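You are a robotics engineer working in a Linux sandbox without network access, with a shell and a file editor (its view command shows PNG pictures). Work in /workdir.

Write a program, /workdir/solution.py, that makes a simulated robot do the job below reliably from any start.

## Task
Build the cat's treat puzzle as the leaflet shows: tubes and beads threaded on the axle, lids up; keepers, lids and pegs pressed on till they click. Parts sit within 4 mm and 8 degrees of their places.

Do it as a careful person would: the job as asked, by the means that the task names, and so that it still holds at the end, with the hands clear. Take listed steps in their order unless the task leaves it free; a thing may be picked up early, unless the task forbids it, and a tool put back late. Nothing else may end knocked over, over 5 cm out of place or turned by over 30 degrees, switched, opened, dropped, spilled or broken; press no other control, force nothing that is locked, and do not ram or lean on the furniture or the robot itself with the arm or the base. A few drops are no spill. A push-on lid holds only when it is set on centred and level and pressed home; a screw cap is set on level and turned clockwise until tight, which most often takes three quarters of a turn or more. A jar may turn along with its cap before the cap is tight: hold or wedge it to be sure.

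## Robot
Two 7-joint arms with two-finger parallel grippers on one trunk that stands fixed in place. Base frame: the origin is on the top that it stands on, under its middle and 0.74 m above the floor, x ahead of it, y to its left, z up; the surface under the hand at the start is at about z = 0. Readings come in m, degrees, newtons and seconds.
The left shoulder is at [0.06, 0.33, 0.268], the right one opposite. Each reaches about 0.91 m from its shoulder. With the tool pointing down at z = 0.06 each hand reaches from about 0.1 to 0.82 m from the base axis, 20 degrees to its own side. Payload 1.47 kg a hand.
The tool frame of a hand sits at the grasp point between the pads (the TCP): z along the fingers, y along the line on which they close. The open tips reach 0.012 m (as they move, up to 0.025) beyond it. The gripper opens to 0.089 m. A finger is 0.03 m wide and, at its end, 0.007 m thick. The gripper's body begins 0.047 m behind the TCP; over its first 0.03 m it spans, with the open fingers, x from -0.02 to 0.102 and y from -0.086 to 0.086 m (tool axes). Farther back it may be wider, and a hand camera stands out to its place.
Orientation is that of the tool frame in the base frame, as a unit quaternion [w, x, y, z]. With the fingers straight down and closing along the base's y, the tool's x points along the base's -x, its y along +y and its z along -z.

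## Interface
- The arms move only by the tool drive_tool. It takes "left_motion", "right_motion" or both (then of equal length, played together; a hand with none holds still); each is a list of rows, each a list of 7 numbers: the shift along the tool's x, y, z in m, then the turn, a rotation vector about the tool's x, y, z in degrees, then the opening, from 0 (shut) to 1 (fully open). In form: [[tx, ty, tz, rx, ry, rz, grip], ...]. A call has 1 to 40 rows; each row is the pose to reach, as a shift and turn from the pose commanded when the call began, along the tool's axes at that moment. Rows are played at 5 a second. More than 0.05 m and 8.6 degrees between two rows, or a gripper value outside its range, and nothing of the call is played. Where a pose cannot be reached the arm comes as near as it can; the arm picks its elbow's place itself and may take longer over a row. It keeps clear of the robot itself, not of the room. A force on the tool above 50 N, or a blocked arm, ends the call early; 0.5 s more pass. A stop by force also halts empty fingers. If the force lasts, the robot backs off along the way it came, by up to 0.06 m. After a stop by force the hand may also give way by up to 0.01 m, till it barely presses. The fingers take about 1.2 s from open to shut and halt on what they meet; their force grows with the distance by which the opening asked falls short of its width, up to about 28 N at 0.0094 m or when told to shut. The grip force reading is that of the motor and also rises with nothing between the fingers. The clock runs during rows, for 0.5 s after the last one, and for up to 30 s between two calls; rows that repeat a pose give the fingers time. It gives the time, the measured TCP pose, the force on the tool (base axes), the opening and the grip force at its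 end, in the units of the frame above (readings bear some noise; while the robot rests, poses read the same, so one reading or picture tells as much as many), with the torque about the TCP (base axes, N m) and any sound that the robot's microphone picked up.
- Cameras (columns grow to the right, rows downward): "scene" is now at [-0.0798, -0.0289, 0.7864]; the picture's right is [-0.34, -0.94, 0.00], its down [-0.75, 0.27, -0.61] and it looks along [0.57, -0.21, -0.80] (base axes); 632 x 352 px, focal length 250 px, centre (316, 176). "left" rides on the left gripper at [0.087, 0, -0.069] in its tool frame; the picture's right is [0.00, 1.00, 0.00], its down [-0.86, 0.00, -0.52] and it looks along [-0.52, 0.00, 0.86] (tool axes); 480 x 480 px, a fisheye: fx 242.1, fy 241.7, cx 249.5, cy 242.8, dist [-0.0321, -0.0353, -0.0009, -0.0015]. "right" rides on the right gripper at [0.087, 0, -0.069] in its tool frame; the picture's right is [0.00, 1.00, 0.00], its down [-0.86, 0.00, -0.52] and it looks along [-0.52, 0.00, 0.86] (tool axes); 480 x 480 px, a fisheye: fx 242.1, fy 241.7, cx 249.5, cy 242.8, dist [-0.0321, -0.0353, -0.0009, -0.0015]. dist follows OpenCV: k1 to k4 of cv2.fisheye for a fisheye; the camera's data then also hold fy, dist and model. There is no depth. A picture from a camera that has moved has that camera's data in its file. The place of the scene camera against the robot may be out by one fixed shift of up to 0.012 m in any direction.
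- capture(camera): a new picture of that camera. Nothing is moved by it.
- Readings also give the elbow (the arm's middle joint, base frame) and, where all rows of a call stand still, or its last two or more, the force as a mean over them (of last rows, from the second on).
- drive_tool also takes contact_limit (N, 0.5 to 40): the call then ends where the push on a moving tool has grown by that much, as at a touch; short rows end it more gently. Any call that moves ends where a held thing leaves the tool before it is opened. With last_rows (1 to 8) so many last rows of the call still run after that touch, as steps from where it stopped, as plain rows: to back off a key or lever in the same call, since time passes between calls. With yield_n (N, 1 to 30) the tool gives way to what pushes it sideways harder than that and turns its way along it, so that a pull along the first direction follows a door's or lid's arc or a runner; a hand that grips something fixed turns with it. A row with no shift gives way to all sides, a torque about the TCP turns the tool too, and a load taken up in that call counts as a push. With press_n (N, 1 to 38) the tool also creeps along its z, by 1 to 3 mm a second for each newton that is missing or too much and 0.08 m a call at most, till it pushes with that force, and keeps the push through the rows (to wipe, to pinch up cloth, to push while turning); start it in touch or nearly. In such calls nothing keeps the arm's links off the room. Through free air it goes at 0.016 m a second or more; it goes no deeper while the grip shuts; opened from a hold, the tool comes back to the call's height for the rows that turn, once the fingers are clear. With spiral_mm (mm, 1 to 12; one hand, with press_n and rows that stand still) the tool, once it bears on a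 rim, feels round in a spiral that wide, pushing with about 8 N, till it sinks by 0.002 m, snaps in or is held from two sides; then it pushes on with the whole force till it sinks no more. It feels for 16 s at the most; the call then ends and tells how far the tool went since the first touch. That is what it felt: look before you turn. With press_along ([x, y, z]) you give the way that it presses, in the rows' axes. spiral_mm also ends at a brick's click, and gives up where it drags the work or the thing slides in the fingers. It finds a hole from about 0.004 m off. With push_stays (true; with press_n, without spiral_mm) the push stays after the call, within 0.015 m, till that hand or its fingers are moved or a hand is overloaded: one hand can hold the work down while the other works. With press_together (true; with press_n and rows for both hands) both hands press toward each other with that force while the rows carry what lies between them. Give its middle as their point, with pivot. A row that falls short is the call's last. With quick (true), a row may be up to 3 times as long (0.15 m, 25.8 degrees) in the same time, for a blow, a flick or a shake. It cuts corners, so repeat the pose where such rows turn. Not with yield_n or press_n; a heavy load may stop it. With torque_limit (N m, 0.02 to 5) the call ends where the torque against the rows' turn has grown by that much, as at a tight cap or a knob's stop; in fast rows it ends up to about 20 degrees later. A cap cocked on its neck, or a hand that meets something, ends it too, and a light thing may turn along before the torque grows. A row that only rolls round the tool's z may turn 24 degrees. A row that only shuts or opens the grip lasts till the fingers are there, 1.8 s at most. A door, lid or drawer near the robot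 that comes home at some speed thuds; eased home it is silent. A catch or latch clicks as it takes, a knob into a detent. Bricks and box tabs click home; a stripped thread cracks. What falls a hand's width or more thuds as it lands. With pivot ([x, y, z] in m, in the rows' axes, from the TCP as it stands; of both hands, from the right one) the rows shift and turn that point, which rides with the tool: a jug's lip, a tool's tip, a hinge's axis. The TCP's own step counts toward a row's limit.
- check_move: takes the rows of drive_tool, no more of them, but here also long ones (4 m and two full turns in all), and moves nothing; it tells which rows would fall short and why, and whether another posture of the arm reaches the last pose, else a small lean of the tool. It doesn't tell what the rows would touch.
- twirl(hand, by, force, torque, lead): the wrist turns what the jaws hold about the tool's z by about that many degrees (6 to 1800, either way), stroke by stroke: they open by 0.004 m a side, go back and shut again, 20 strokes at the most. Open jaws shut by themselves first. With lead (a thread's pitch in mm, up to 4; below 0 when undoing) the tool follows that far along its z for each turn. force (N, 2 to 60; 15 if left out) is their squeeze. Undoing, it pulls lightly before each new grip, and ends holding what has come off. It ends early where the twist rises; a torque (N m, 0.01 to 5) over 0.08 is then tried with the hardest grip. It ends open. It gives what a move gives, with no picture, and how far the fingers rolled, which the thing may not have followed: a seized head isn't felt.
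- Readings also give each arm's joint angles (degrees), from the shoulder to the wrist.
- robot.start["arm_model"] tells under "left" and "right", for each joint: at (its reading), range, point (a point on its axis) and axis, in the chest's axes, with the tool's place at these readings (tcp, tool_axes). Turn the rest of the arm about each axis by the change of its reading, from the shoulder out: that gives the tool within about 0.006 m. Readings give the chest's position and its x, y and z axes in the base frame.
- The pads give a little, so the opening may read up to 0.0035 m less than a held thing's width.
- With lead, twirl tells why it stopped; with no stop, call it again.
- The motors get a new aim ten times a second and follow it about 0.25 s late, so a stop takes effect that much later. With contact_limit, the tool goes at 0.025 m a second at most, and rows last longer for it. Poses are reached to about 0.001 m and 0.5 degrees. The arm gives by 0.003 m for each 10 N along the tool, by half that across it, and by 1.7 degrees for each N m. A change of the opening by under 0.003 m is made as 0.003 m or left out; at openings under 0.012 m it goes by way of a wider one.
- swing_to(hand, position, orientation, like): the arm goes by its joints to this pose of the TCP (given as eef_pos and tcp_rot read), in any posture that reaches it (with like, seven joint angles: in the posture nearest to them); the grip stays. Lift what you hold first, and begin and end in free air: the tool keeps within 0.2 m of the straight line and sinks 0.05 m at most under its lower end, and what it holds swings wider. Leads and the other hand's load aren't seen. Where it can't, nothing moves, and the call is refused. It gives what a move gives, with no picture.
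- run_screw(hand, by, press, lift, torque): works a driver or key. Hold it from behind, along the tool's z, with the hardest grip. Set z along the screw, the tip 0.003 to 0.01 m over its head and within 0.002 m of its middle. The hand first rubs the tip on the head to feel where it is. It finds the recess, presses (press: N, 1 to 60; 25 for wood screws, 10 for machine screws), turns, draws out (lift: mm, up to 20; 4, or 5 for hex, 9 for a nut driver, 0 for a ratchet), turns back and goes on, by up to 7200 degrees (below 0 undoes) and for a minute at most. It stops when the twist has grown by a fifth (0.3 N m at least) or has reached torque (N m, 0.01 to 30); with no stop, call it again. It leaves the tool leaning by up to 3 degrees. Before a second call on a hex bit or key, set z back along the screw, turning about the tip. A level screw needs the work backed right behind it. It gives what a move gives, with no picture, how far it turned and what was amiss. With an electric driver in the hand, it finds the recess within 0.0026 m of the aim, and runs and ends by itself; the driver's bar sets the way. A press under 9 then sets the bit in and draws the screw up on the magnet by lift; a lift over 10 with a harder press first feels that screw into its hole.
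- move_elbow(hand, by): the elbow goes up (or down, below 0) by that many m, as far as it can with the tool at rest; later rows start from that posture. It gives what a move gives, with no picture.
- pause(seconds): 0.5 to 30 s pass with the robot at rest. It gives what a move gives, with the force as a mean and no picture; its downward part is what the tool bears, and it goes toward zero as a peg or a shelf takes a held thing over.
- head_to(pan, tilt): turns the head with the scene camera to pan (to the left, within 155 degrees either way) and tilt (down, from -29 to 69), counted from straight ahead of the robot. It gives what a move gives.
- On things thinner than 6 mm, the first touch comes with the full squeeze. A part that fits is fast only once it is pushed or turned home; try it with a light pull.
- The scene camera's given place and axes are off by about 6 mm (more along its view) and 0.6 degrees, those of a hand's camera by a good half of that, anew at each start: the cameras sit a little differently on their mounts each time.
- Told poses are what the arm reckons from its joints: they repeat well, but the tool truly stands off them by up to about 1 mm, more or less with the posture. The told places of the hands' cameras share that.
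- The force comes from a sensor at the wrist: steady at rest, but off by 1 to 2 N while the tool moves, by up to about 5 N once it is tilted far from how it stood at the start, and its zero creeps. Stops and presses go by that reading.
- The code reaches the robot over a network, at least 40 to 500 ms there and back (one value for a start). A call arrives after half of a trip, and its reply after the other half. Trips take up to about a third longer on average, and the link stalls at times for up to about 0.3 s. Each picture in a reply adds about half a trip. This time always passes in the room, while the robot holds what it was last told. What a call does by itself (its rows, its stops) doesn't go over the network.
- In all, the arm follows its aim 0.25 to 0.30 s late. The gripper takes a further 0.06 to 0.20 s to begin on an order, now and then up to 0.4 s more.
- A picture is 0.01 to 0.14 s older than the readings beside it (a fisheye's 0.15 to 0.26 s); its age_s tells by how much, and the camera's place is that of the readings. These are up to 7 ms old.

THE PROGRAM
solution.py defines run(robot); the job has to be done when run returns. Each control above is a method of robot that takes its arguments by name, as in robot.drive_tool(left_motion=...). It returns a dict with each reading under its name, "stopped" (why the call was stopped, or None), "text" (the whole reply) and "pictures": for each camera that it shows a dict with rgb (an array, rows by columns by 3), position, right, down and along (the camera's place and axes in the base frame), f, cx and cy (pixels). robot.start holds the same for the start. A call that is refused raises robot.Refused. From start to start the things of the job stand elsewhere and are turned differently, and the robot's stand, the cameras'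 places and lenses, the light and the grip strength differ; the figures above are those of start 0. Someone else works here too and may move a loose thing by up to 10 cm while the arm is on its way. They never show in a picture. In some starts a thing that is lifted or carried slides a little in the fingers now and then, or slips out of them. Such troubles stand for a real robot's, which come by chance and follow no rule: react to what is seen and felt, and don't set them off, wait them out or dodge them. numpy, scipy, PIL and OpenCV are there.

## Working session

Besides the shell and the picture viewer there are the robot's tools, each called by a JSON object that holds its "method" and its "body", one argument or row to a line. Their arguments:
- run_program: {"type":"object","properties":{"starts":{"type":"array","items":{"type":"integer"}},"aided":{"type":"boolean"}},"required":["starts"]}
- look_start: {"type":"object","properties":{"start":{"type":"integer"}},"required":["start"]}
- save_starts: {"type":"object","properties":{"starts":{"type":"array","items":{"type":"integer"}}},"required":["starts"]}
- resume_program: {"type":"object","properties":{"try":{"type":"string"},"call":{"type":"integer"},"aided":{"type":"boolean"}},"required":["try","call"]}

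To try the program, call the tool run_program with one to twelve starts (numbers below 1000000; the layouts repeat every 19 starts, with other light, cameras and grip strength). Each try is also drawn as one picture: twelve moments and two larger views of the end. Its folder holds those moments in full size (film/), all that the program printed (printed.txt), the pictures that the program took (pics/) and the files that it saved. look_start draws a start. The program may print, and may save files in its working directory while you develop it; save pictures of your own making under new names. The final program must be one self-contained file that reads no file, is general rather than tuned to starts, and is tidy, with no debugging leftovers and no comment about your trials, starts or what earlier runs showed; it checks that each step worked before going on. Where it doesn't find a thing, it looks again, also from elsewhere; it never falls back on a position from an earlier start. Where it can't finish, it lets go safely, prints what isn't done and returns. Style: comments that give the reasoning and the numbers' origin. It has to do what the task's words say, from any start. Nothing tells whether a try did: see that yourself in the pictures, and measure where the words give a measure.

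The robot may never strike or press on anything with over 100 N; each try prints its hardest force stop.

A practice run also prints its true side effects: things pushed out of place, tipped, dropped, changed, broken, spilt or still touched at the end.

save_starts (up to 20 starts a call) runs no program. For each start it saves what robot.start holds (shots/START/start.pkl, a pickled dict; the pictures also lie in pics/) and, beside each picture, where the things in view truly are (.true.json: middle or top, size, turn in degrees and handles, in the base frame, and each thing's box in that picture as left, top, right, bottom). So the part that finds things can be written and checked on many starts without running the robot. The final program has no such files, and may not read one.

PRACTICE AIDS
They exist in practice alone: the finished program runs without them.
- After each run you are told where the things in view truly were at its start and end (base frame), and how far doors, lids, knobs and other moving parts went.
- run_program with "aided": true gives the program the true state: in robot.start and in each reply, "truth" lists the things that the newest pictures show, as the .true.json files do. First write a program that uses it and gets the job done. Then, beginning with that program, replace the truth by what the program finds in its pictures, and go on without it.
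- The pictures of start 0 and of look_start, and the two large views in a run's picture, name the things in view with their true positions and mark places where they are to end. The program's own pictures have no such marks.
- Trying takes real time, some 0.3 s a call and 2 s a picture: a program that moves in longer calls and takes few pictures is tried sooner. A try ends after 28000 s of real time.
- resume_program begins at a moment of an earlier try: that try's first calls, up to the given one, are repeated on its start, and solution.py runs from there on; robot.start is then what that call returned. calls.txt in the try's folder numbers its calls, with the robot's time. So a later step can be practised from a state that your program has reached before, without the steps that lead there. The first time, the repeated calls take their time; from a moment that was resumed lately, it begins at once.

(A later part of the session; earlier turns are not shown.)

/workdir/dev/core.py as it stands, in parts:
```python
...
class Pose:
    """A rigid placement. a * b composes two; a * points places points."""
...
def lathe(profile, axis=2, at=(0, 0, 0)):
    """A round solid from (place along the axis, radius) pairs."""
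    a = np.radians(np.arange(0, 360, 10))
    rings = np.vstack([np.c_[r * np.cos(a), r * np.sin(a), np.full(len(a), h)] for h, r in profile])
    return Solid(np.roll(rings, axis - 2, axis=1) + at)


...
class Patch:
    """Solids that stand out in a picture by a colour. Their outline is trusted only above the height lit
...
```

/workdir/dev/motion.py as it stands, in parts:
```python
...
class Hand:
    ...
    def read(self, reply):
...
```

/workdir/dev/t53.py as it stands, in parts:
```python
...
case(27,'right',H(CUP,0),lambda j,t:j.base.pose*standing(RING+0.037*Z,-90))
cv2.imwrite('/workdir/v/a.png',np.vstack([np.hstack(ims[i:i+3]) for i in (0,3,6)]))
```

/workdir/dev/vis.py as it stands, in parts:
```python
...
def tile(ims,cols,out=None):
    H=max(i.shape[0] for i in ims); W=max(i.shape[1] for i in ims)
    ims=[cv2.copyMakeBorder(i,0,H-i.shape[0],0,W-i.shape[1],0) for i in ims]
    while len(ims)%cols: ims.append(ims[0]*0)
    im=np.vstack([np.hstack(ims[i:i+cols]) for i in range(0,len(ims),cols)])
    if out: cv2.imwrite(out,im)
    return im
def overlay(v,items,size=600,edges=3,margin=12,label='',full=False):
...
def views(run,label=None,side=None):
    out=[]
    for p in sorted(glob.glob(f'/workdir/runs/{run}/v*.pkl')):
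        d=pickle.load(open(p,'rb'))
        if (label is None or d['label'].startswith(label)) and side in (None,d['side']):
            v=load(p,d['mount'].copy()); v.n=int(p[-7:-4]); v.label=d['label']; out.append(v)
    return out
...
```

```bash
cd /workdir/dev; grep -c "carry<" ../runs/025_start*/log.txt; grep -h "STOP.*carry<" ../runs/025_start*/log.txt | cut -c1-160; for s in 19 16 20; do echo "=== $s"; grep -A22 "slipped" ../runs/025_start$s/log.txt | grep -v "move_elbow" | cut -c1-150; done
```

```text
../runs/025_start16/log.txt:1
../runs/025_start19/log.txt:1
../runs/025_start20/log.txt:1
../runs/025_start26/log.txt:0
  1174 c531    STOP stopped in row 16 (right hand): the held thing left the tool; the comm None drive<follow<carry<travel<carry_over<lower<click_home<fit_li
  1356 c614    STOP stopped in row 5 (right hand): the held thing left the tool; the comma None drive<follow<carry<travel<carry_over<lower<click_home<fit_pe
  1276 c532    STOP stopped in row 19 (right hand): the held thing left the tool; the comm None drive<follow<carry<travel<carry_over<lower<click_home<fit_li
=== 19
  1356 c614 !! fit_peg: the peg slipped out of the fingers
  1361 c618   pic 79 r overlook<survey<find_again<stand_up<take<fit_peg
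  1361 c618       truth maze peg [0.462, -0.377, 0.009] yaw 66.0 tilt 96
  1365 c621   pic 80 r overlook<survey<find_again<stand_up<take<fit_peg
  1365 c621     find peg 1.00 [ -85.9 -178.6   -7.     0. ] 1.00 [ 45.  -34.5   0.    0. ] 0.96 [-0.9  0.6  0.   0. ]
  1365 c621     find peg#1 0.89 [-136.1  -93.9  -26.6   44.2] 0.62 [ 53.2 -25.1 -11.5 -65.5] 0.45 [  6.6  15.6 -11.6 -50.4]
  1365 c621    identified peg#1 [ 462.9 -375.9   -0. ] 159
  1374 c625   pic 81 r overlook<examine<find_again<stand_up<take<fit_peg
  1378 c628   pic 82 r overlook<examine<find_again<stand_up<take<fit_peg
  1378 c628     find peg
  1378 c628     find peg#1 0.85 [-135.3  -94.3  -26.5   42.8] 0.84 [-135.3  -94.3  -26.5   42.9]
  1378 c628    identified peg#1 [ 463.7 -376.3    0. ] 158
  1378 c628     fit check peg d [-0.1  0.3  0. ] [0. 0. 0.] m 1.00 vs truth [ -85.9 -178.7   -7.     0. ]
  1378 c628     fit check peg d [0.5 0.3 0. ] [0. 0. 0.] m 1.00 vs truth [ -85.3 -178.7   -7.     0. ]
  1389 c632   pic 83 r pick<take_by<stand_up<take<fit_peg
  1389 c632     fit check peg#1 d [-1.7  0.3  0. ] [ 0.   0.  -0.2] m 0.69 tilt 96 vs truth [ -0.1   1.    1.4 -88.4]
  1393 c634    STOP stopped in row 8 (right hand): the force on the tool changed by as muc None drive<touch<close_on<pick<take_by<stand_up<take<fit_pe
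  1393 c634     touch close_on<pick<take_by< short 5.6 [ 460.  -375.1   35.7] F [0.1 0.2 1. ]
  1393 c634 !! fit_peg: the fingers met something on the way down to the peg
  1402 c638   pic 84 r overlook<survey<find_again<stand_up<take<fit_peg
  1406 c641   pic 85 r overlook<survey<find_again<stand_up<take<fit_peg
  1406 c641     find peg 1.00 [ -85.7 -178.4   -7.     0. ] 1.00 [ 45.3 -34.6   0.    0. ] 0.79 [ 2.9  1.9 -7.   0. ]
  1406 c641     find peg#1 0.94 [-136.3  -93.6  -26.5   42.1] 0.94 [-136.3  -93.6  -26.5   42.1]
=== 16
  1174 c531 !! fit_lid: the lid slipped out of the fingers
  1179 c535   pic 77 r overlook<survey<find_again<stand_up<take<fit_lid
  1179 c535       truth tube lid [0.569, -0.05, 0.007] yaw -141.0 tilt 0
  1183 c538   pic 78 r overlook<survey<find_again<stand_up<take<fit_lid
  1183 c538     find lid 1.00 [-0.2  0.4 -0.5 -0.8] 0.87 [ -0.3   0.6  -0.5 -13.4]
  1183 c538     find lid#1 0.66 [  40.8 -134.6   31.   -42.3] 0.65 [  40.7 -138.4   31.   -40.9] 0.63 [-98.2 -60.   31.   49.6]
  1183 c538     find lid#2 0.90 [-0.1  0.4 -0.5 -2. ]
  1183 c538    identified lid [568.8 -49.6   0. ] 38
  1196 c542   pic 79 r overlook<examine<find_again<stand_up<take<fit_lid
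  1200 c546   pic 80 r overlook<examine<find_again<stand_up<take<fit_lid
  1200 c546     find lid 1.00 [-0.3  0.1 -0.5  0. ] 1.00 [-0.3  0.1 -0.5  0. ] 0.68 [-0.4  0.  -0.5 50.5]
  1200 c546     find lid#1
  1200 c546     find lid#2 0.83 [-0.5  0.2 -0.5 10.8] 0.83 [-0.5  0.2 -0.5 10.7] 0.80 [-0.5  0.  -0.5 20.1]
  1200 c546    identified lid [568.7 -49.9   0. ] 39
  1211 c550   pic 81 r pick<take_by<take<fit_lid
  1211 c550     fit check lid d [-0.1  0.2  0. ] [ 0.   0.  -0.2] m 0.92 vs truth [-0.5  0.3 -0.5 -0.2]
  1214 c552    STOP stopped in row 6 (right hand): the force on the tool changed by as muc None drive<touch<close_on<pick<take_by<take<fit_lid
  1214 c552     touch close_on<pick<take_by< short 10.3 [568.6 -49.7  35. ] F [-1.1  0.   0.2]
  1214 c552 !! fit_lid: the fingers met something on the way down to the lid
  1220 c556   pic 82 r overlook<survey<find_again<stand_up<take<fit_lid
  1223 c559   pic 83 r overlook<survey<find_again<stand_up<take<fit_lid
  1223 c559     find lid 0.99 [-0.3  0.4 -0.5  0.8] 0.99 [-0.3  0.4 -0.5  0.8]
  1223 c559     find lid#1 1.00 [-99.1 -65.2  31.   61.6] 0.71 [  41.  -135.5   31.   -42.2] 0.64 [  40.5 -147.    31.   -43.1]
=== 20
  1276 c532 !! fit_lid: the lid slipped out of the fingers
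  1282 c536   pic 75 r overlook<survey<find_again<stand_up<take<fit_lid
  1282 c536       truth tube lid [0.525, -0.078, 0.017] yaw 13.0 tilt 29
  1286 c539   pic 76 r overlook<survey<find_again<stand_up<take<fit_lid
  1286 c539     find lid 0.69 tilt 29 [ 0.6  1.2 -2.5 -1.2] 0.59 tilt 29 [ -97.4 -108.    -2.5  -34.9]
  1286 c539     find lid#1 0.92 tilt 29 [-89.1 -69.3  21.  -86.1] 0.57 tilt 29 [  66.6 -111.4   21.     1.1] 0.43 tilt 29 [ 1.  -4.9 14.  74.7]
  1286 c539     find lid#2 0.69 tilt 29 [ 0.6  0.7 -2.5 -2. ] 0.67 tilt 29 [-102.4 -108.6   -2.5  -76.5] 0.58 tilt 29 [-106.8  -91.1   -2.5   41.3]
  1286 c539    identified False [ 543.2 -112.6  118.8] 41
  1298 c542   pic 77 r overlook<survey<find_again<stand_up<take<fit_lid
  1302 c545   pic 78 r overlook<survey<find_again<stand_up<take<fit_lid
  1302 c545     find lid 0.70 tilt 29 [ 1.   0.4 -2.5 -0.2]
  1302 c545     find lid#1 0.67 tilt 29 [-93.9 -69.   21.  -83.3]
  1302 c545     find lid#2 0.66 tilt 29 [ 1.2  0.3 -2.5 41.6]
  1302 c545    identified lid [526.  -77.6   8. ] -167
  1316 c549   pic 79 r overlook<examine<find_again<stand_up<take<fit_lid
  1322 c553   pic 80 r overlook<examine<find_again<stand_up<take<fit_lid
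  1322 c553     find lid 0.51 tilt 29 [ 1.2 -0.2 -2.5 23.1] 0.50 tilt 29 [ 1.2 -0.1 -2.5 21.2]
  1322 c553     find lid#1
  1322 c553     find lid#2 0.43 tilt 29 [ 1.  -0.3 -2.5  3.8] 0.41 tilt 29 [ 1.  -0.3 -2.5  9.3]
  1322 c553    identified False [526.  -77.6   8. ] -167
  1322 c553 !! fit_lid: the lid is not where it seemed to be
  1332 c557   pic 81 r overlook<survey<find_again<stand_up<take<fit_lid
  1337 c560   pic 82 r overlook<survey<find_again<stand_up<take<fit_lid
```

```bash
cd /workdir/dev; python - <<'E'
exec(open('vis.py').read())
ims=[]
for run,ns in (('025_start19',(81,83)),('025_start16',(79,81)),('025_start20',(75,77,79,80))):
    V={v.n:v for v in views(run)}
    for n in ns:
        im=V[n].rgb.astype(np.uint8)[:,:,::-1].copy(); cv2.putText(im,f'{run[-2:]} {n} {V[n].label[:20]}',(5,18),0,0.5,(0,255,255),2); ims.append(im)
tile(ims,4,'/workdir/v/a.png')
E
```

```text
(no output)
```

View /workdir/v/a.png

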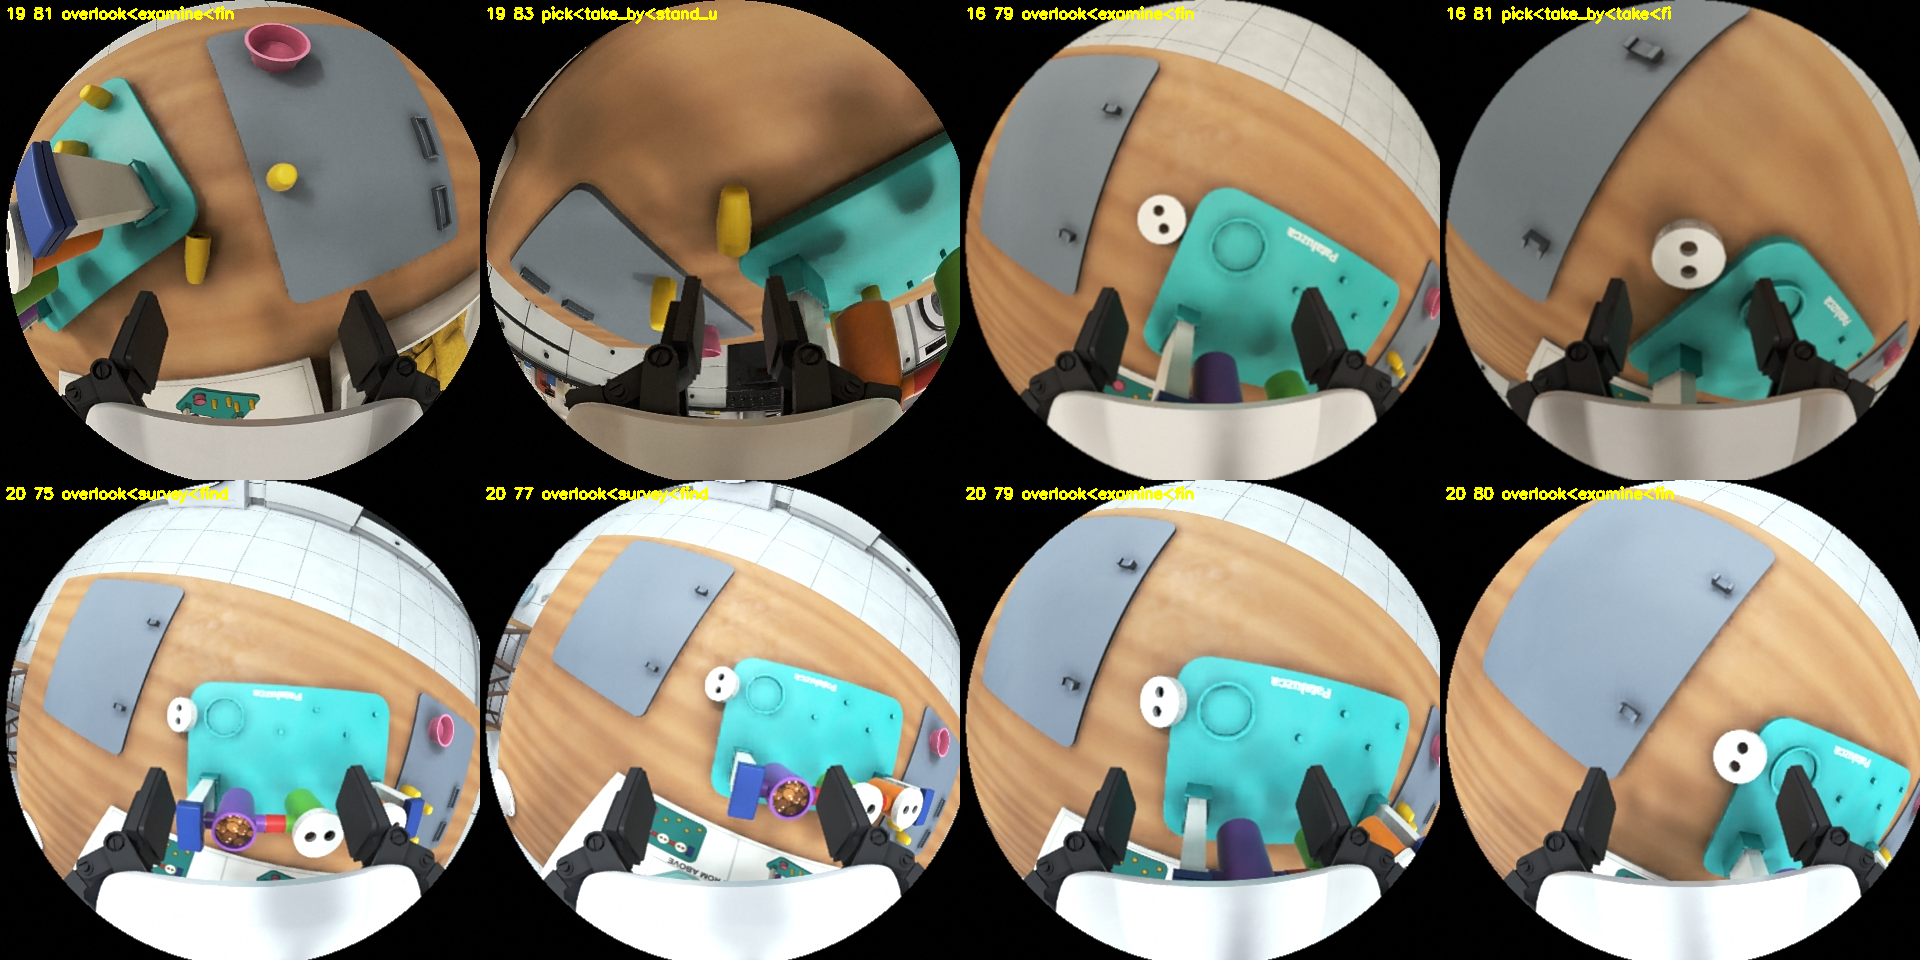

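```bash
cd /workdir/dev; mkdir -p bak025; cp core.py parts.py motion.py job.py dbg.py bak025/; python - <<'E'
exec(open('vis.py').read())
V={v.n:v for v in views('025_start20')}
STUDS = np.array([(-120, -68, 15), (-72, -36, 15), (-24, -68, 15), (24, -36, 15)])
ims=[]
for n in (4,5,79):
    v=V[n]; base=Pose(*V[12 if n<12 else n].d['things'][0][1:3]); v.mount=V[79].mount; v.screens=[]
    stud=Patch([lathe([(15,3.5),(25,3.5)],at=(24,-36,0))],tealness); ring=Patch([lathe([(15,25),(22,25)],at=(100,-52,0))],tealness)
    ims+=[overlay(v,[(stud,base)],size=300,edges=0,margin=10),overlay(v,[(ring,base)],size=300,edges=0,margin=8)]
tile(ims,6,'/workdir/v/a.png')
E
```

```text
(no output)
```

View /workdir/v/a.png

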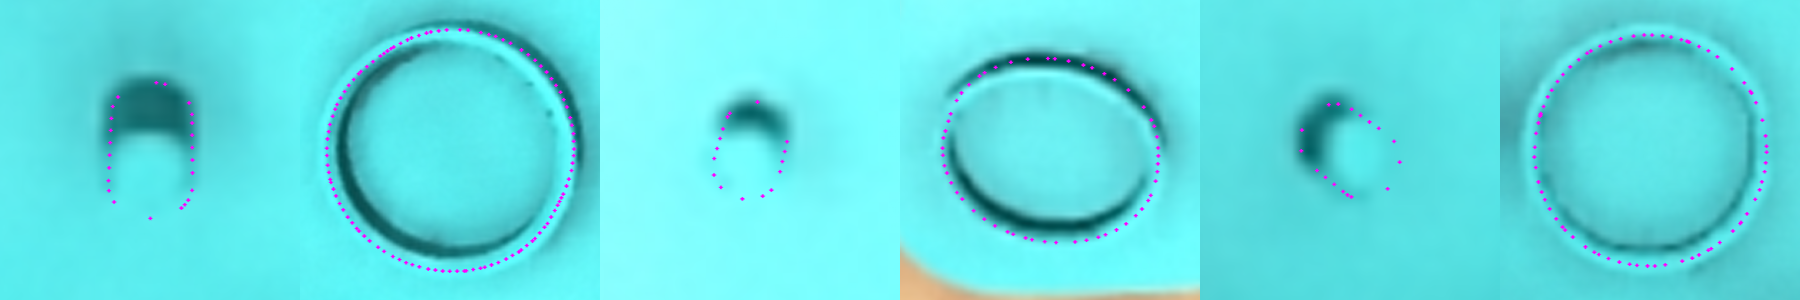

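```bash
cd /workdir/dev; wc -l core.py parts.py motion.py job.py dbg.py; cat core.py
```

```text
  424 core.py
  168 parts.py
  238 motion.py
  849 job.py
   98 dbg.py
 1777 total
import numpy as np
import cv2
from scipy.spatial import ConvexHull
from scipy.spatial.transform import Rotation

MM = 0.001
X, Y, Z = np.eye(3)


# ---------------------------------------------------------------- geometry

def turn(axis, degrees):
    return Rotation.from_rotvec(np.asarray(axis) * np.radians(degrees)).as_matrix()


def nearest_rotation(m):
    u, _, v = np.linalg.svd(m)
    return u @ v


def wrap(degrees, period=360.0):
    return (degrees + period / 2) % period - period / 2


def unit(v):
    return v / np.linalg.norm(v, axis=-1, keepdims=True)


def thinned(points, spacing):
    return points[np.unique((points / spacing).round(), axis=0, return_index=True)[1]]


class Relief:
    """Height of the highest of some points within 20 mm of each place, in cells of 5 mm round the robot."""

    def __init__(self, points, floor):
        heights = np.full((560, 560), floor, np.float32)
        np.maximum.at(heights, self.cells(points), points[:, 2])
        self.heights = cv2.dilate(heights, cv2.getStructuringElement(cv2.MORPH_ELLIPSE, (9, 9)))

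    @staticmethod
    def cells(points):
        return tuple((points[..., k] / 0.005 + 280.5).astype(int) for k in (0, 1))

    def depth(self, points):
        return self.heights[self.cells(points)] - points[..., 2]


def cheapest_lanes(costs):
    """The lane to take at each station (row of costs), starting and ending in the middle one. Swerving costs extra."""
    lanes = np.arange(costs.shape[1])
    middle = len(lanes) // 2
    total, sources = np.where(lanes == middle, 0, np.inf), []
    for row in costs[1:]:
        options = total[:, None] + row * (1 + 0.15 * (lanes - lanes[:, None]) ** 2)
        sources.append(options.argmin(0))
        total = options.min(0)
    way = [middle]
    for source in sources[::-1]:
        way.append(source[way[-1]])
    return np.array(way[::-1]) - middle, total[middle]


class Pose:
    """A rigid placement. a * b composes two; a * points places points."""

    def __init__(self, p=(0, 0, 0), R=np.eye(3)):
        self.p, self.R = np.array(p, float), np.array(R, float)

    def __mul__(self, other):
        if isinstance(other, Pose):
            return Pose(self.p + self.R @ other.p, self.R @ other.R)
        return np.asarray(other, float) @ self.R.T + self.p

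    def inverse(self):
        return Pose(-self.R.T @ self.p, self.R.T)

    def shifted(self, by):
        return Pose(self.p + by, self.R)

    def nudged(self, six):
        """Shifted and turned (rotation vector, radians) in its own axes."""
        return self * Pose(six[:3], Rotation.from_rotvec(six[3:]).as_matrix())

    @property
    def yaw(self):
        return np.degrees(np.arctan2(self.R[1, 0], self.R[0, 0]))

    @property
    def tilt(self):
        return np.degrees(np.arccos(np.clip(self.R[2, 2], -1, 1)))


def standing(p, yaw=0.0):
    return Pose(p, turn(Z, yaw))


class Solid:
    """A convex piece of a part, from its corner points in mm."""

    def __init__(self, corners):
        self.corners = np.array(corners, float) * MM
        hull = ConvexHull(self.corners)
        self.faces = hull.equations
        self.planes = np.unique(self.faces.round(7), axis=0)
        edges = [(i, j, *np.delete(hull.simplices[i], k))
                 for i, beside in enumerate(hull.neighbors) for k, j in enumerate(beside)
                 if i < j and self.faces[i, :3] @ self.faces[j, :3] < 0.99999]
        self.edges = np.array(edges)
        self.skin = np.vstack([np.linspace(a, b, int(np.linalg.norm(b - a) / 0.006) + 2)
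                               for a, b in self.corners[self.edges[:, 2:]]])

    def rim(self, eye, spacing):
        """Points on the outline as seen from eye, and the way out of it at each."""
        facing = self.faces[:, :3] @ eye + self.faces[:, 3] > 0
        edges = self.edges[facing[self.edges[:, 0]] != facing[self.edges[:, 1]]]
        a, b = self.corners[edges[:, 2]], self.corners[edges[:, 3]]
        out = unit(np.cross(a - eye, b - a))
        out *= np.sign(((a - self.corners.mean(0)) * out).sum(1))[:, None]
        length = np.linalg.norm(b - a, axis=1)
        end = np.cumsum(length)
        at = np.arange(spacing / 2, length.sum(), spacing)
        i = np.searchsorted(end, at)
        return b[i] + (a - b)[i] * ((end[i] - at) / length[i])[:, None], out[i]

    def blocks(self, eye, points, reach=np.inf):
        """Which lines of sight from eye through points meet the solid (reach 1: before the point)."""
        height = self.planes[:, :3] @ eye + self.planes[:, 3]
        rate = (points - eye) @ self.planes[:, :3].T + 1e-12
        t = -height / rate
        enter = np.where(rate < 0, t, 0).max(1, initial=0)
        leave = np.where(rate > 0, t, reach).min(1, initial=reach)
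        return enter < leave

    def distance(self, points):
        """How far the points lie outside the solid, at least; below 0 inside it."""
        return (points @ self.planes[:, :3].T + self.planes[:, 3]).max(-1)


def box(x, y, z):
    return Solid([(a, b, c) for a in x for b in y for c in z])


def lathe(profile, axis=2, at=(0, 0, 0)):
    """A round solid from (place along the axis, radius) pairs."""
    a = np.radians(np.arange(0, 360, 10))
    rings = np.vstack([np.c_[r * np.cos(a), r * np.sin(a), np.full(len(a), h)] for h, r in profile])
    return Solid(np.roll(rings, axis - 2, axis=1) + at)


def slab(x, y, profile):
    """A plate with rounded corners, centred at plus and minus x and y, from (height, radius) pairs."""
    a = np.radians(np.linspace(0, 90, 10))
    return Solid([(i * (x + r * c), j * (y + r * s), h)
                  for c, s in zip(np.cos(a), np.sin(a)) for i in (-1, 1) for j in (-1, 1) for h, r in profile])


# ---------------------------------------------------------------- pictures

TCP_FROM_CAMERA = np.array([0, 0.039, 0.104])


class View:
    """A hand camera's fisheye picture. The camera is placed by the TCP's reading, from which its told place
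    strays by a millimetre or two with the posture; mount corrects for how it sits on the hand."""

    def __init__(self, picture, hand, mount):
        self.rgb = picture["rgb"].astype(np.float32)
        axes = nearest_rotation(np.array([picture["right"], picture["down"], picture["along"]]).T)
        self.hand, self.told = hand, Pose(hand.p - axes @ TCP_FROM_CAMERA, axes)
        self.focal = np.array([picture["f"], picture["fy"]])
        self.centre = np.array([picture["cx"], picture["cy"]])
        self.lens = np.r_[picture["dist"][::-1], 1.0]
        self.mount = mount
        self.screens = []

    @property
    def eye(self):
        return self.told.nudged(self.mount)

    def project(self, points, eye=None):
        q = (eye or self.eye).inverse() * points
        side = np.hypot(q[..., 0], q[..., 1]) + 1e-12
        angle = np.minimum(np.arctan2(side, q[..., 2]), 1.4)
        return q[..., :2] * (angle * np.polyval(self.lens, angle ** 2) / side)[..., None] * self.focal + self.centre

    def rays(self, pixels):
        q = (np.asarray(pixels, float) - self.centre) / self.focal
        bent = np.hypot(q[..., 0], q[..., 1]) + 1e-12
        angle = bent
        for _ in range(10):
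            angle = bent / np.polyval(self.lens, np.minimum(angle, 1.4) ** 2)
        return np.concatenate([q * (np.sin(angle) / bent)[..., None], np.cos(angle)[..., None]], -1) @ self.eye.R.T

    def at_height(self, pixels, z):
        rays, eye = self.rays(pixels), self.eye.p
        return eye + rays * ((z - eye[2]) / np.minimum(rays[..., 2], -1e-3))[..., None]

    def sample(self, pixels):
        p = pixels.astype(np.float32).reshape(len(pixels), -1, 2)
        return cv2.remap(self.rgb, p[..., 0], p[..., 1], cv2.INTER_LINEAR).reshape(*pixels.shape[:-1], 3)

    def shows(self, points, patch):
        """Which points lie inside the picture's circle, and not behind the hand or a part of another kind."""
        eye = self.eye
        pixels = self.project(points, eye)
        shown = (np.linalg.norm(pixels - self.centre, axis=1) < 232) & (abs(pixels - 239.5) < 235).all(1)
        for solids, pose, patches in self.screens:
            back = pose.inverse()
            for solid in () if patch in patches else solids:
                shown &= ~solid.blocks(back * eye.p, back * points, 1.0)
        return shown


def hsv(rgb):
    h = cv2.cvtColor(rgb.reshape(-1, 1, 3) / np.float32(255), cv2.COLOR_RGB2HSV).reshape(rgb.shape)
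    return h[..., 0], h[..., 1], h[..., 2]


def ramp(x, low, high):
    return np.clip((x - low) / (high - low), 0, 1)


def tint(hue, spread, pale, deep):
    """A soft test for a colour: hue within spread degrees, saturation from pale (0) to deep (1), not black."""
    def test(rgb):
        h, s, v = hsv(rgb)
        return ramp(abs(wrap(h - hue)), spread + 5, spread - 5) * ramp(s, pale, deep) * ramp(v, 0.05, 0.11)
    return test


def whiteness(rgb):
    """Rises by 1 from the grey mat to white plastic, which is about 1.7 times as bright in any light."""
    return np.log(np.maximum(rgb.min(-1), 50)) / np.log(1.7)


def magenta(rgb):
    """Red and blue against green, which neither the light's colour nor the wood's glow changes:
    about 0 for wood and mat, 0.3 for the pink cup, 0.5 to 1.2 for the purple tube."""
    r, g, b = np.moveaxis(rgb + 5, -1, 0)
    return np.log(r * b / g ** 2)


def pinkness(rgb):
    return ramp(magenta(rgb), -0.15, 0.45)


def purpleness(rgb):
    """The red beads are as high in magenta, but have no more blue than green."""
    return ramp(magenta(rgb), 0.1, 0.65) * ramp(rgb[..., 2] / (rgb[..., 1] + 5), 0.8, 1.1)


def orangeness(rgb):
    """Orange plastic has the hue of the wooden top, but is deeper and brighter: twice as much of both together."""
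    h, s, v = hsv(rgb)
    return ramp(abs(wrap(h - 25)), 20, 10) * np.log(np.maximum(s * s * v / 0.08, 1)) / 0.8


def tealness(rgb):
    """0 for wood, mat and white, 1 to 2 for the base's top, a third of that for its sides."""
    return np.maximum(rgb[..., 1] - rgb[..., 0], 0) / 60


def darkness(rgb):
    return -np.log(np.maximum(rgb.max(-1), 15))


def greyness(rgb):
    """Rises by about 1 from the wooden top to steel, whatever the colour of the light."""
    return np.log((rgb[..., 2] + 10) / (rgb[..., 0] + 10)) / 0.6


class Patch:
    """Solids that stand out in a picture by a colour. Their outline is trusted only above the height lit
    and where the solids in covers don't hide it."""

    def __init__(self, solids, colour, lit=-np.inf, covers=()):
        self.solids, self.colour, self.lit, self.covers = solids, colour, lit * MM, covers
        self.corners = np.vstack([solid.corners for solid in solids])
        self.middle = (self.corners.min(0) + self.corners.max(0)) / 2

    def outline(self, view, pose):
        """Points of the outline in the part's frame, their pixels and the outward normals there."""
        eye = pose.inverse() * view.eye.p
        spacing = 2.5 * np.linalg.norm(eye - self.middle) / view.focal[0]
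        points, outs = [], []
        for solid in self.solids:
            p, out = solid.rim(eye, spacing)
            free = p[:, 2] > self.lit
            for other in self.solids:
                if other is not solid:
                    free &= ~other.blocks(eye, p + out * spacing * 0.4)
            for other in self.covers:
                free &= ~other.blocks(eye, p, 1.0)
            points.append(p[free])
            outs.append(out[free])
        points, outs = np.vstack(points), np.vstack(outs)
        shown = view.shows(pose * points, self)
        points, outs = points[shown], outs[shown]
        pixels = view.project(pose * points)
        along = view.project(pose * (points + 1e-4 * unit(np.cross(points - eye, outs)))) - pixels
        normals = unit(along[:, ::-1] * (1, -1))
        normals *= np.sign(((view.project(pose * (points + 1e-4 * outs)) - pixels) * normals).sum(1))[:, None]
        return points, pixels, normals

    def edges(self, view, pose, reach):
        """Where the picture shows the outline, searched reach pixels to either side of the model's."""
        points, pixels, normals = self.outline(view, pose)
        if not len(points):
            return points, pixels, normals, 0
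        steps = np.arange(-reach - 4, reach + 4.1, 0.5)
        line = pixels[:, None] + normals[:, None] * steps[:, None]
        aside = normals[:, None, ::-1] * (0.8, -0.8)
        strip = (view.sample(line - aside) + view.sample(line) + view.sample(line + aside)) / 3
        window = np.lib.stride_tricks.sliding_window_view
        own = window(self.colour(strip), 17, axis=1)
        colours = window(strip, 17, axis=1)
        change = np.linalg.norm(colours[..., 5:8].mean(-1) - colours[..., 9:12].mean(-1), axis=-1)
        drop = own[..., 3:7].mean(-1) - own[..., 10:14].mean(-1)
        merit = drop * np.sqrt(change) * (1 - 0.4 * (steps[8:-8] / reach) ** 2)
        rows, best = np.arange(len(points)), merit.argmax(1)
        # Blur mixes the colours of both sides; the edge lies where the mix is even.
        profile = colours[rows, best]
        inner, outer = profile[..., 3:6].mean(-1), profile[..., 11:14].mean(-1)
        span = inner - outer
        share = ((profile[..., 5:12] - outer[..., None]) * span[..., None]).sum(1) / ((span ** 2).sum(1)[:, None] + 1)
        offset = steps[8:-8][best] + 0.5 * np.clip(share, -0.2, 1.2).sum(1) - 1.75
        seen = (drop[rows, best] > 0.3) & (np.linalg.norm(span, axis=1) > 12)
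        return points[seen], (pixels + normals * offset[:, None])[seen], normals[seen], len(points)


def fit(arrange, count, reaches):
    """Lay outlines on the pictures' edges. arrange(u) gives (patch, view, pose) triples for count unknowns,
    each scaled so that 1 is a likely error. Returns u and the share of the outlines that then lies on edges."""
    u = np.zeros(count)
    for reach in reaches:
        found = [patch.edges(view, pose, reach) for patch, view, pose in arrange(u)]

        def misses(u):
            return np.concatenate([((view.project(pose * points) - pixels) * normals).sum(1)
                                   for (_, view, pose), (points, pixels, normals, _) in zip(arrange(u), found)])
        for _ in range(4):
            miss = misses(u)
            rates = np.array([misses(u + 1e-3 * e) - miss for e in np.eye(count)]) / 1e-3
            weighted = rates / (1 + (4 * miss / reach) ** 2)
            # Errors of 0.3 px that run alike along an edge: all points together count as some 30.
            doubt = 0.3 ** 2 * max(len(miss) / 30, 1)
            u = u - np.linalg.solve(weighted @ rates.T + doubt * np.eye(count), weighted @ miss + doubt * u)
    return u, (abs(misses(u)) < 1).sum() / max(sum(edges[3] for edges in found), 12)


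def refine(patches, views, pose, slack, frame=None, reaches=(7, 3, 2)):
    """The pose that fits best and how well. slack: likely errors in mm and degrees along and about
    the axes of frame, by default the room's axes at the part's middle."""
    frame = frame or Pose(pose * patches[0].middle)
    ways = np.diag(np.r_[np.multiply(slack[:3], MM), np.radians(slack[3:])])[np.flatnonzero(slack)]
    within = frame.inverse() * pose

    def placed(u):
        return frame.nudged(u @ ways) * within

    def arrange(u):
        there = placed(u)
        return [(patch, view, there) for view in views for patch in patches]
    u, match = fit(arrange, len(ways), reaches)
    return placed(u), match


def search(patch, views, around, radius, shapes, count):
    """The count likeliest places within radius of around. shapes are poses at x = y = 0 to be tried.
    A place is likely where the part's colour fills its level cuts and stops outside them on all four sides."""
    size = np.linalg.norm(np.ptp(patch.corners, axis=0))
    cell = np.clip(size / 50, 0.0015, 0.003)

    def grid(half, z):
        line = np.arange(-round(half / cell), round(half / cell) + 1) * cell
        return np.stack(np.broadcast_arrays(line[:, None], line, z), -1)
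    middle = np.r_[around[:2], 0]
    places = grid(radius + size / 2, 0) + middle
    layers, best, choice = {}, np.full(places.shape[:2], -np.inf), np.zeros(places.shape[:2], int)
    for k, shape in enumerate(shapes):
        heights = (shape * np.maximum(patch.corners, (-1, -1, patch.lit)))[:, 2]
        contrasts = []
        for z in np.unique((heights.min() + np.ptp(heights) * np.array([0.2, 0.5, 0.8])).round(3)):
            if z not in layers:
                layers[z] = np.min([patch.colour(view.sample(view.project(places + z * Z))) for view in views], 0)
            cut = grid(size / 2 + 3 * cell, z)
            inside = np.any([solid.distance(shape.inverse() * cut) < 0 for solid in patch.solids], 0).astype(np.uint8)
            if inside.any():
                beside = cv2.dilate(inside, np.ones((5, 5))) > inside
                level = cut[..., :2] @ turn(Z, shape.yaw)[:2, :2]
                a, b = np.moveaxis(level / (abs(level[inside > 0]).max(0) + cell), -1, 0)
                sides = [beside & side for side in (a >= abs(b), -a >= abs(b), b > abs(a), -b > abs(a))]
                contrasts.append([cv2.filter2D(layers[z], -1, inside / inside.sum() - side / max(side.sum(), 1))
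                                  for side in sides])
        score = 1 - np.exp(-3 * np.mean(contrasts, 0)).mean(0)
        choice[score > best] = k
        best = np.maximum(best, score)
    peaks = (best == cv2.dilate(best, np.ones((9, 9)))) & (best > 0.1) & (np.linalg.norm(places - middle, axis=-1) < radius)
    order = np.argsort(-best[peaks])[:count]
    return [shapes[k].shifted(p) for k, p in zip(choice[peaks][order], places[peaks][order])]


def trace(views, around, radius, yaws, cell):
    """The axle by its highlight, a bright line 235 mm long at the height of around.
    Returns its pose and how well the line shows (about 1 for the axle, up to 0.6 for other bright edges)."""
    length, flank = int(0.235 / cell) | 1, round(0.0075 / cell)
    along = np.arange(-round(radius / cell) - length // 2, round(radius / cell) + length // 2 + 1) * cell
    across = np.arange(-round(radius / cell) - flank, round(radius / cell) + flank + 1) * cell
    level = np.stack(np.broadcast_arrays(along, across[:, None], 0.0), -1)
    best = None, -np.inf
    for yaw in yaws:
        places = standing(around, yaw) * level
        ridges = []
        for view in views:
            bright = cv2.blur(whiteness(view.sample(view.project(places))), (3, int(0.004 / cell) | 1))
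            ridges.append(bright[flank:-flank] - np.maximum(bright[2 * flank:], bright[:-2 * flank]))
        # The cap keeps the brightest stretch from outvoting the dimmer ends; the near end, to be gripped, counts most.
        ridge = np.tanh(np.maximum(np.min(ridges, 0), 0) / 0.35)
        score = cv2.filter2D(ridge, -1, np.linspace(1.3, 0.7, length)[None] / length)[:, length // 2:-(length // 2)]
        i, j = np.unravel_index(score.argmax(), score.shape)
        if score[i, j] > best[1]:
            best = standing(places[i + flank, j + length // 2], yaw), score[i, j]
    return best
```

```bash
cd /workdir/dev; cat parts.py
```

```text
# ---------------------------------------------------------------- the kit
# Sizes in mm, as measured on the parts. A part's origin is the middle of its foot, z up; the fingers close along y.

TOP, MAT, PLATE_TOP = 0.0, 0.008, 0.015
WOOD, TEAL = tint(26, 20, 0.15, 0.3), tint(175, 22, 0.12, 0.28)


class Part:
    """A kind of part in one way of resting. It looks the same when turned by period degrees (0: by any angle).
    The fingers hold it width wide, with the TCP at pinch (or as low as their tips allow) and at one of the pitches."""

    def __init__(self, name, solids, patches, width=0, pinch=(0, 0, 0), pitches=(0, -15, -30), period=180):
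        self.name, self.solids, self.patches, self.period = name, solids, patches, period
        self.width, self.pinch, self.pitches = width * MM, np.array(pinch) * MM, pitches
        self.skin = thinned(np.vstack([solid.skin for solid in solids]), 0.004)
        self.height = max(solid.corners[:, 2].max() for solid in solids)
        self.kind, self.attitudes = self, [self]
        self.righted = self.tip = None

    def tipped(self, width, yaw=0, by=90, patches=None, period=360, **grip):
        """The part fallen over: turned by yaw, then tipped towards x. Tipping it back about y rights it."""
        spun = Pose(R=turn(Y, by) @ turn(Z, yaw))
        corners = spun * np.vstack([solid.corners for solid in self.solids])
        tip = spun.shifted(-corners.min(0) - np.ptp(corners, axis=0) * (0.5, 0.5, 0))
        solids = [Solid(tip * solid.corners / MM) for solid in self.solids]
        part = Part(self.name, solids, patches or [Patch(solids, self.patches[0].colour)], width, period=period, **grip)
        part.kind, part.righted, part.tip = self.kind, self, tip
        self.kind.attitudes.append(part)
        return part

    def find(self, views, around, radius, count):
        """Parts that rest this way, in pictures from two sides: poses and matches, the best first."""
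        shapes = [standing(MAT * Z, yaw) for yaw in range(0, self.period or 1, 15)]
        found = []
        for guess in search(self.patches[0], views, around, radius, shapes, count) + [Pose([*around[:2], MAT])]:
            tries = [refine(self.patches, views, standing(guess.p, guess.yaw + by), (4, 4, 5, 0, 0, 20 if self.period else 0))
                     for by in range(0, self.period or 1, 20)]
            pose = max(tries, key=lambda fitted: fitted[1])[0]
            found.append(refine(self.patches, views, standing([*pose.p[:2], self.ground(views, pose)], pose.yaw),
                                (3, 3, 0, 0, 0, 20 if self.period else 0), reaches=(4, 2)))
        return sorted(found, key=lambda fitted: -fitted[1])

    def ground(self, views, pose):
        """The height of what lies under it, told by the colour 5 mm around it."""
        a = np.radians(np.arange(0, 360, 10))
        ring = np.c_[np.cos(a), np.sin(a), 0 * a]
        ring *= (self.skin.max(0) + 0.005) / abs(ring).max(1)[:, None]
        colours = []
        for view in views:
            hidden = [solid.blocks(pose.inverse() * view.eye.p, ring) for solid in self.solids]
            colours += list(view.sample(view.project(standing([*pose.p[:2], MAT], pose.yaw) * ring))[~np.any(hidden, 0)])
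        colours = np.array(colours or [(0, 0, 0)], np.float32)
        return TOP if WOOD(colours).mean() > 0.7 else PLATE_TOP if TEAL(colours).mean() > 0.5 else MAT

    def check(self, view, pose):
        """A resting part's pose and match in a picture from close by."""
        return refine(self.patches, [view], pose, (4, 4, 0, 0, 0, 4 if self.period else 0), reaches=(9, 4, 2))

    def clear_of_floor(self, hold):
        """A pose of the hand in the part's frame, raised until the fingertips are 1.5 mm above the floor."""
        return hold.shifted(max(0, 0.0015 - (hold * fingertips(self.width))[:, 2].min()) * Z)

    def hold(self, yaw, pitch):
        return self.clear_of_floor(tool(turn(Z, yaw if self.period < 360 else 0) @ self.pinch, yaw, pitch))

    def turning_holds(self):
        """Holds for righting it. Near the top the hand can lean by 30 degrees to the camera's side and by 70 to the
        other; so it takes the part leaning one way and sets it down leaning the other."""
        holds = [self.tip * self.clear_of_floor(self.tip.inverse() * self.hold(0, pitch)) for pitch in (30, 20)]
        return [standing((0, 0, 0), yaw) * hold for hold in holds for yaw in range(0, 360, self.period or 30)]


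class Rod(Part):
    """The axle, its line at height line above its origin. Steel mirrors the wood, so only its highlight stands out:
    7 mm wide, 2.5 mm above its line, 2 mm short of its ends. The patch is that at the tip."""

    def __init__(self, line, **grip):
        tip = Patch([lathe([(80, 3.4), (115.5, 3.4)], 0, (0, 0, line + 2.5))], greyness,
                    covers=[lathe([(70, 7), (92, 7)], 0, (0, 0, line))])
        super().__init__("axle", [lathe([(-117.5, 5), (117.5, 5)], 0, (0, 0, line))], [tip], width=10, **grip)
        self.line = line * MM * Z

    def find(self, views, around, radius, count):
        pose, _ = trace(views, self.line + (*around[:2], MAT), radius, np.arange(-90, 90, 2.0), 0.003)
        pose.p[2] = self.ground(views, pose.shifted(-self.line)) + self.line[2]
        pose, match = trace(views, pose.p, 0.015, pose.yaw + np.arange(-2, 2.1, 0.4), 0.001)
        return [(pose.shifted(-self.line), match)]

    def check(self, view, pose):
        pose, match = trace([view], pose.p + self.line, 0.012, pose.yaw + np.arange(-2, 2.1, 0.25), 0.0007)
        return pose.shifted(-self.line), match


def disc(axis, at, radius):
    return lathe([(0, radius), (0.1, radius)], axis, at)


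def plain(name, solids, colour, **grip):
    return Part(name, solids, [Patch(solids, colour)], **grip)


def tube(x=0):
    """x runs along the hubs."""
    return [lathe([(0, 18.5), (3, 19.7), (88, 19.8)], at=(x, 0, 0)), lathe([(x - 28, 8.8), (x + 28, 8.8)], 0, HUB / MM)]


def train():
    """The axle with its tubes and beads pushed together, as one part. Its origin is the green tube's."""
    tubes = {part: tube(75 * place) for part, place in TUBES.items()}
    solids = sum(tubes.values(), [lathe([(-117.5, 5), (117.5, 5)], 0, HUB / MM)])
    solids += [lathe([(x - 9.5, 9.2), (x + 9.5, 9.2)], 0, HUB / MM) for x in (-37.5, 37.5)]
    patches = [Patch(own, part.patches[0].colour, covers=[solid for solid in solids[1:] if solid not in own])
               for part, own in tubes.items()]
    return Part("threaded axle", solids, patches, width=40, pinch=(0, 0, 56), pitches=(0,), period=360)


HUB = np.array([0, 0, 64.4]) * MM
SOCKETS = [box((x - 12, x + 12), (26, 74), (15, 41)) for x in (-115.5, 115.5)]
# The plate's sides fade into their shadow, so only its top face is traced.
BASE = Part("base", [slab(120, 70, [(0, 30), (15, 30)])] + SOCKETS,
            [Patch([slab(120, 70, [(13.6, 30), (15, 28.6)])], tealness, covers=SOCKETS)])
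POST = box((-20, 20), (-8, 8), (0, 128))
UPRIGHT = Part("upright", [POST], [Patch([POST], whiteness, lit=8)], width=16, pinch=(0, 0, 100))
KEEPER = plain("keeper", [box((-11.3, 11.3), (-23.3, 23.3), (0, 14.5))], tint(224, 20, 0.32, 0.48), width=47)
LID = Part("lid", [lathe([(0, 23), (13, 23)])],
           [Patch([lathe([(11.8, 23), (13, 23)])], whiteness),
            Patch([disc(2, (x, 0, 13), 4.6) for x in (-8.7, 8.7)], darkness)], width=46)
PEG = plain("peg", [lathe([(0, 9.85), (12, 10.45), (30, 9.5), (44, 6.4)])], tint(49, 13, 0.42, 0.58), width=21, period=0)
BEAD = plain("bead", [lathe([(0, 9.2), (19, 9.2)])], tint(1, 12, 0.28, 0.44),
             width=18.4, pinch=(-7, 0, 0), pitches=(-45,), period=0)
CUP = plain("cup", [lathe([(0, 21.2), (6, 21.2)]), lathe([(6, 21.2), (34.5, 28)])], pinkness,
            width=55.5, pinch=(0, 0, 31), period=0)
ORANGE, GREEN, PURPLE = (plain(name + " tube", tube(), colour, width=40, pinch=(0, 0, 56)) for name, colour in
                         (("orange", orangeness), ("green", tint(95, 28, 0.28, 0.44)), ("purple", purpleness)))
TUBES = {GREEN: 0, ORANGE: -1, PURPLE: 1}
TRAIN = train()
AXLE = Rod(15, pinch=(-117.5, 0, 15), pitches=(-30,))
STRAY_AXLE = Rod(5)
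STRAY_AXLE.kind = AXLE
AXLE.attitudes.append(STRAY_AXLE)
# What stays on the mats: the uprights' holders and the axle's cradles.
STANDS = {UPRIGHT: [box((-24, 24), (-12, 12), (0, 15))], AXLE: [box((x - 5, x + 5), (-9, 9), (0, 18)) for x in (-70, 70)]}

# The ways in which a part may come to rest when it is dropped.
for _tube in TUBES:
    _tube.tipped(56, yaw=90, pinch=(20.4, 0, 20))
PEG.tipped(21)
CUP.tipped(55.5, by=79, pinch=(14, 0, 27)).tipped(55.5, by=101, period=0)
LID.tipped(46).tipped(46, period=180, patches=[
    LID.patches[0], Patch([disc(2, (x, 0, 2.5), 4.6) for x in (-8.7, 8.7)], darkness)])
KEEPER.tipped(22.6, yaw=90)
KEEPER.tipped(47).tipped(47, period=180, patches=[
    KEEPER.patches[0], Patch([box((-8.5, 8.5), (-20.5, 20.5), (14.4, 14.5))], darkness)])
UPRIGHT.tipped(16, pinch=(36, 0, 20))
# An upright on its head has the outline of one on its foot; only the look for its pocket tells.
UPENDED = UPRIGHT.tipped(40, yaw=90, pinch=(36, 0, 0)).tipped(40, period=180, pinch=(0, 0, 100))
UPRIGHT.attitudes.remove(UPENDED)
# A bead on its side is threaded as it lies.
LYING_BEAD = BEAD.tipped(18.4, period=180, pinch=(-7, 0, 0))
LYING_BEAD.righted = None

# A frame at the axle's free end, x pointing back along it.
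AXLE_TIP = Pose(AXLE.line + 0.1175 * X, turn(Z, 180))
# What is threaded: a frame in the middle of the bore, x along it, and the bore's length.
BORES = {**{part: (Pose(HUB), 0.056) for part in TUBES},
         BEAD: (Pose(0.0095 * Z, turn(Z, 180) @ turn(Y, 90)), 0.019), LYING_BEAD: (Pose(0.0092 * Z), 0.019)}
```

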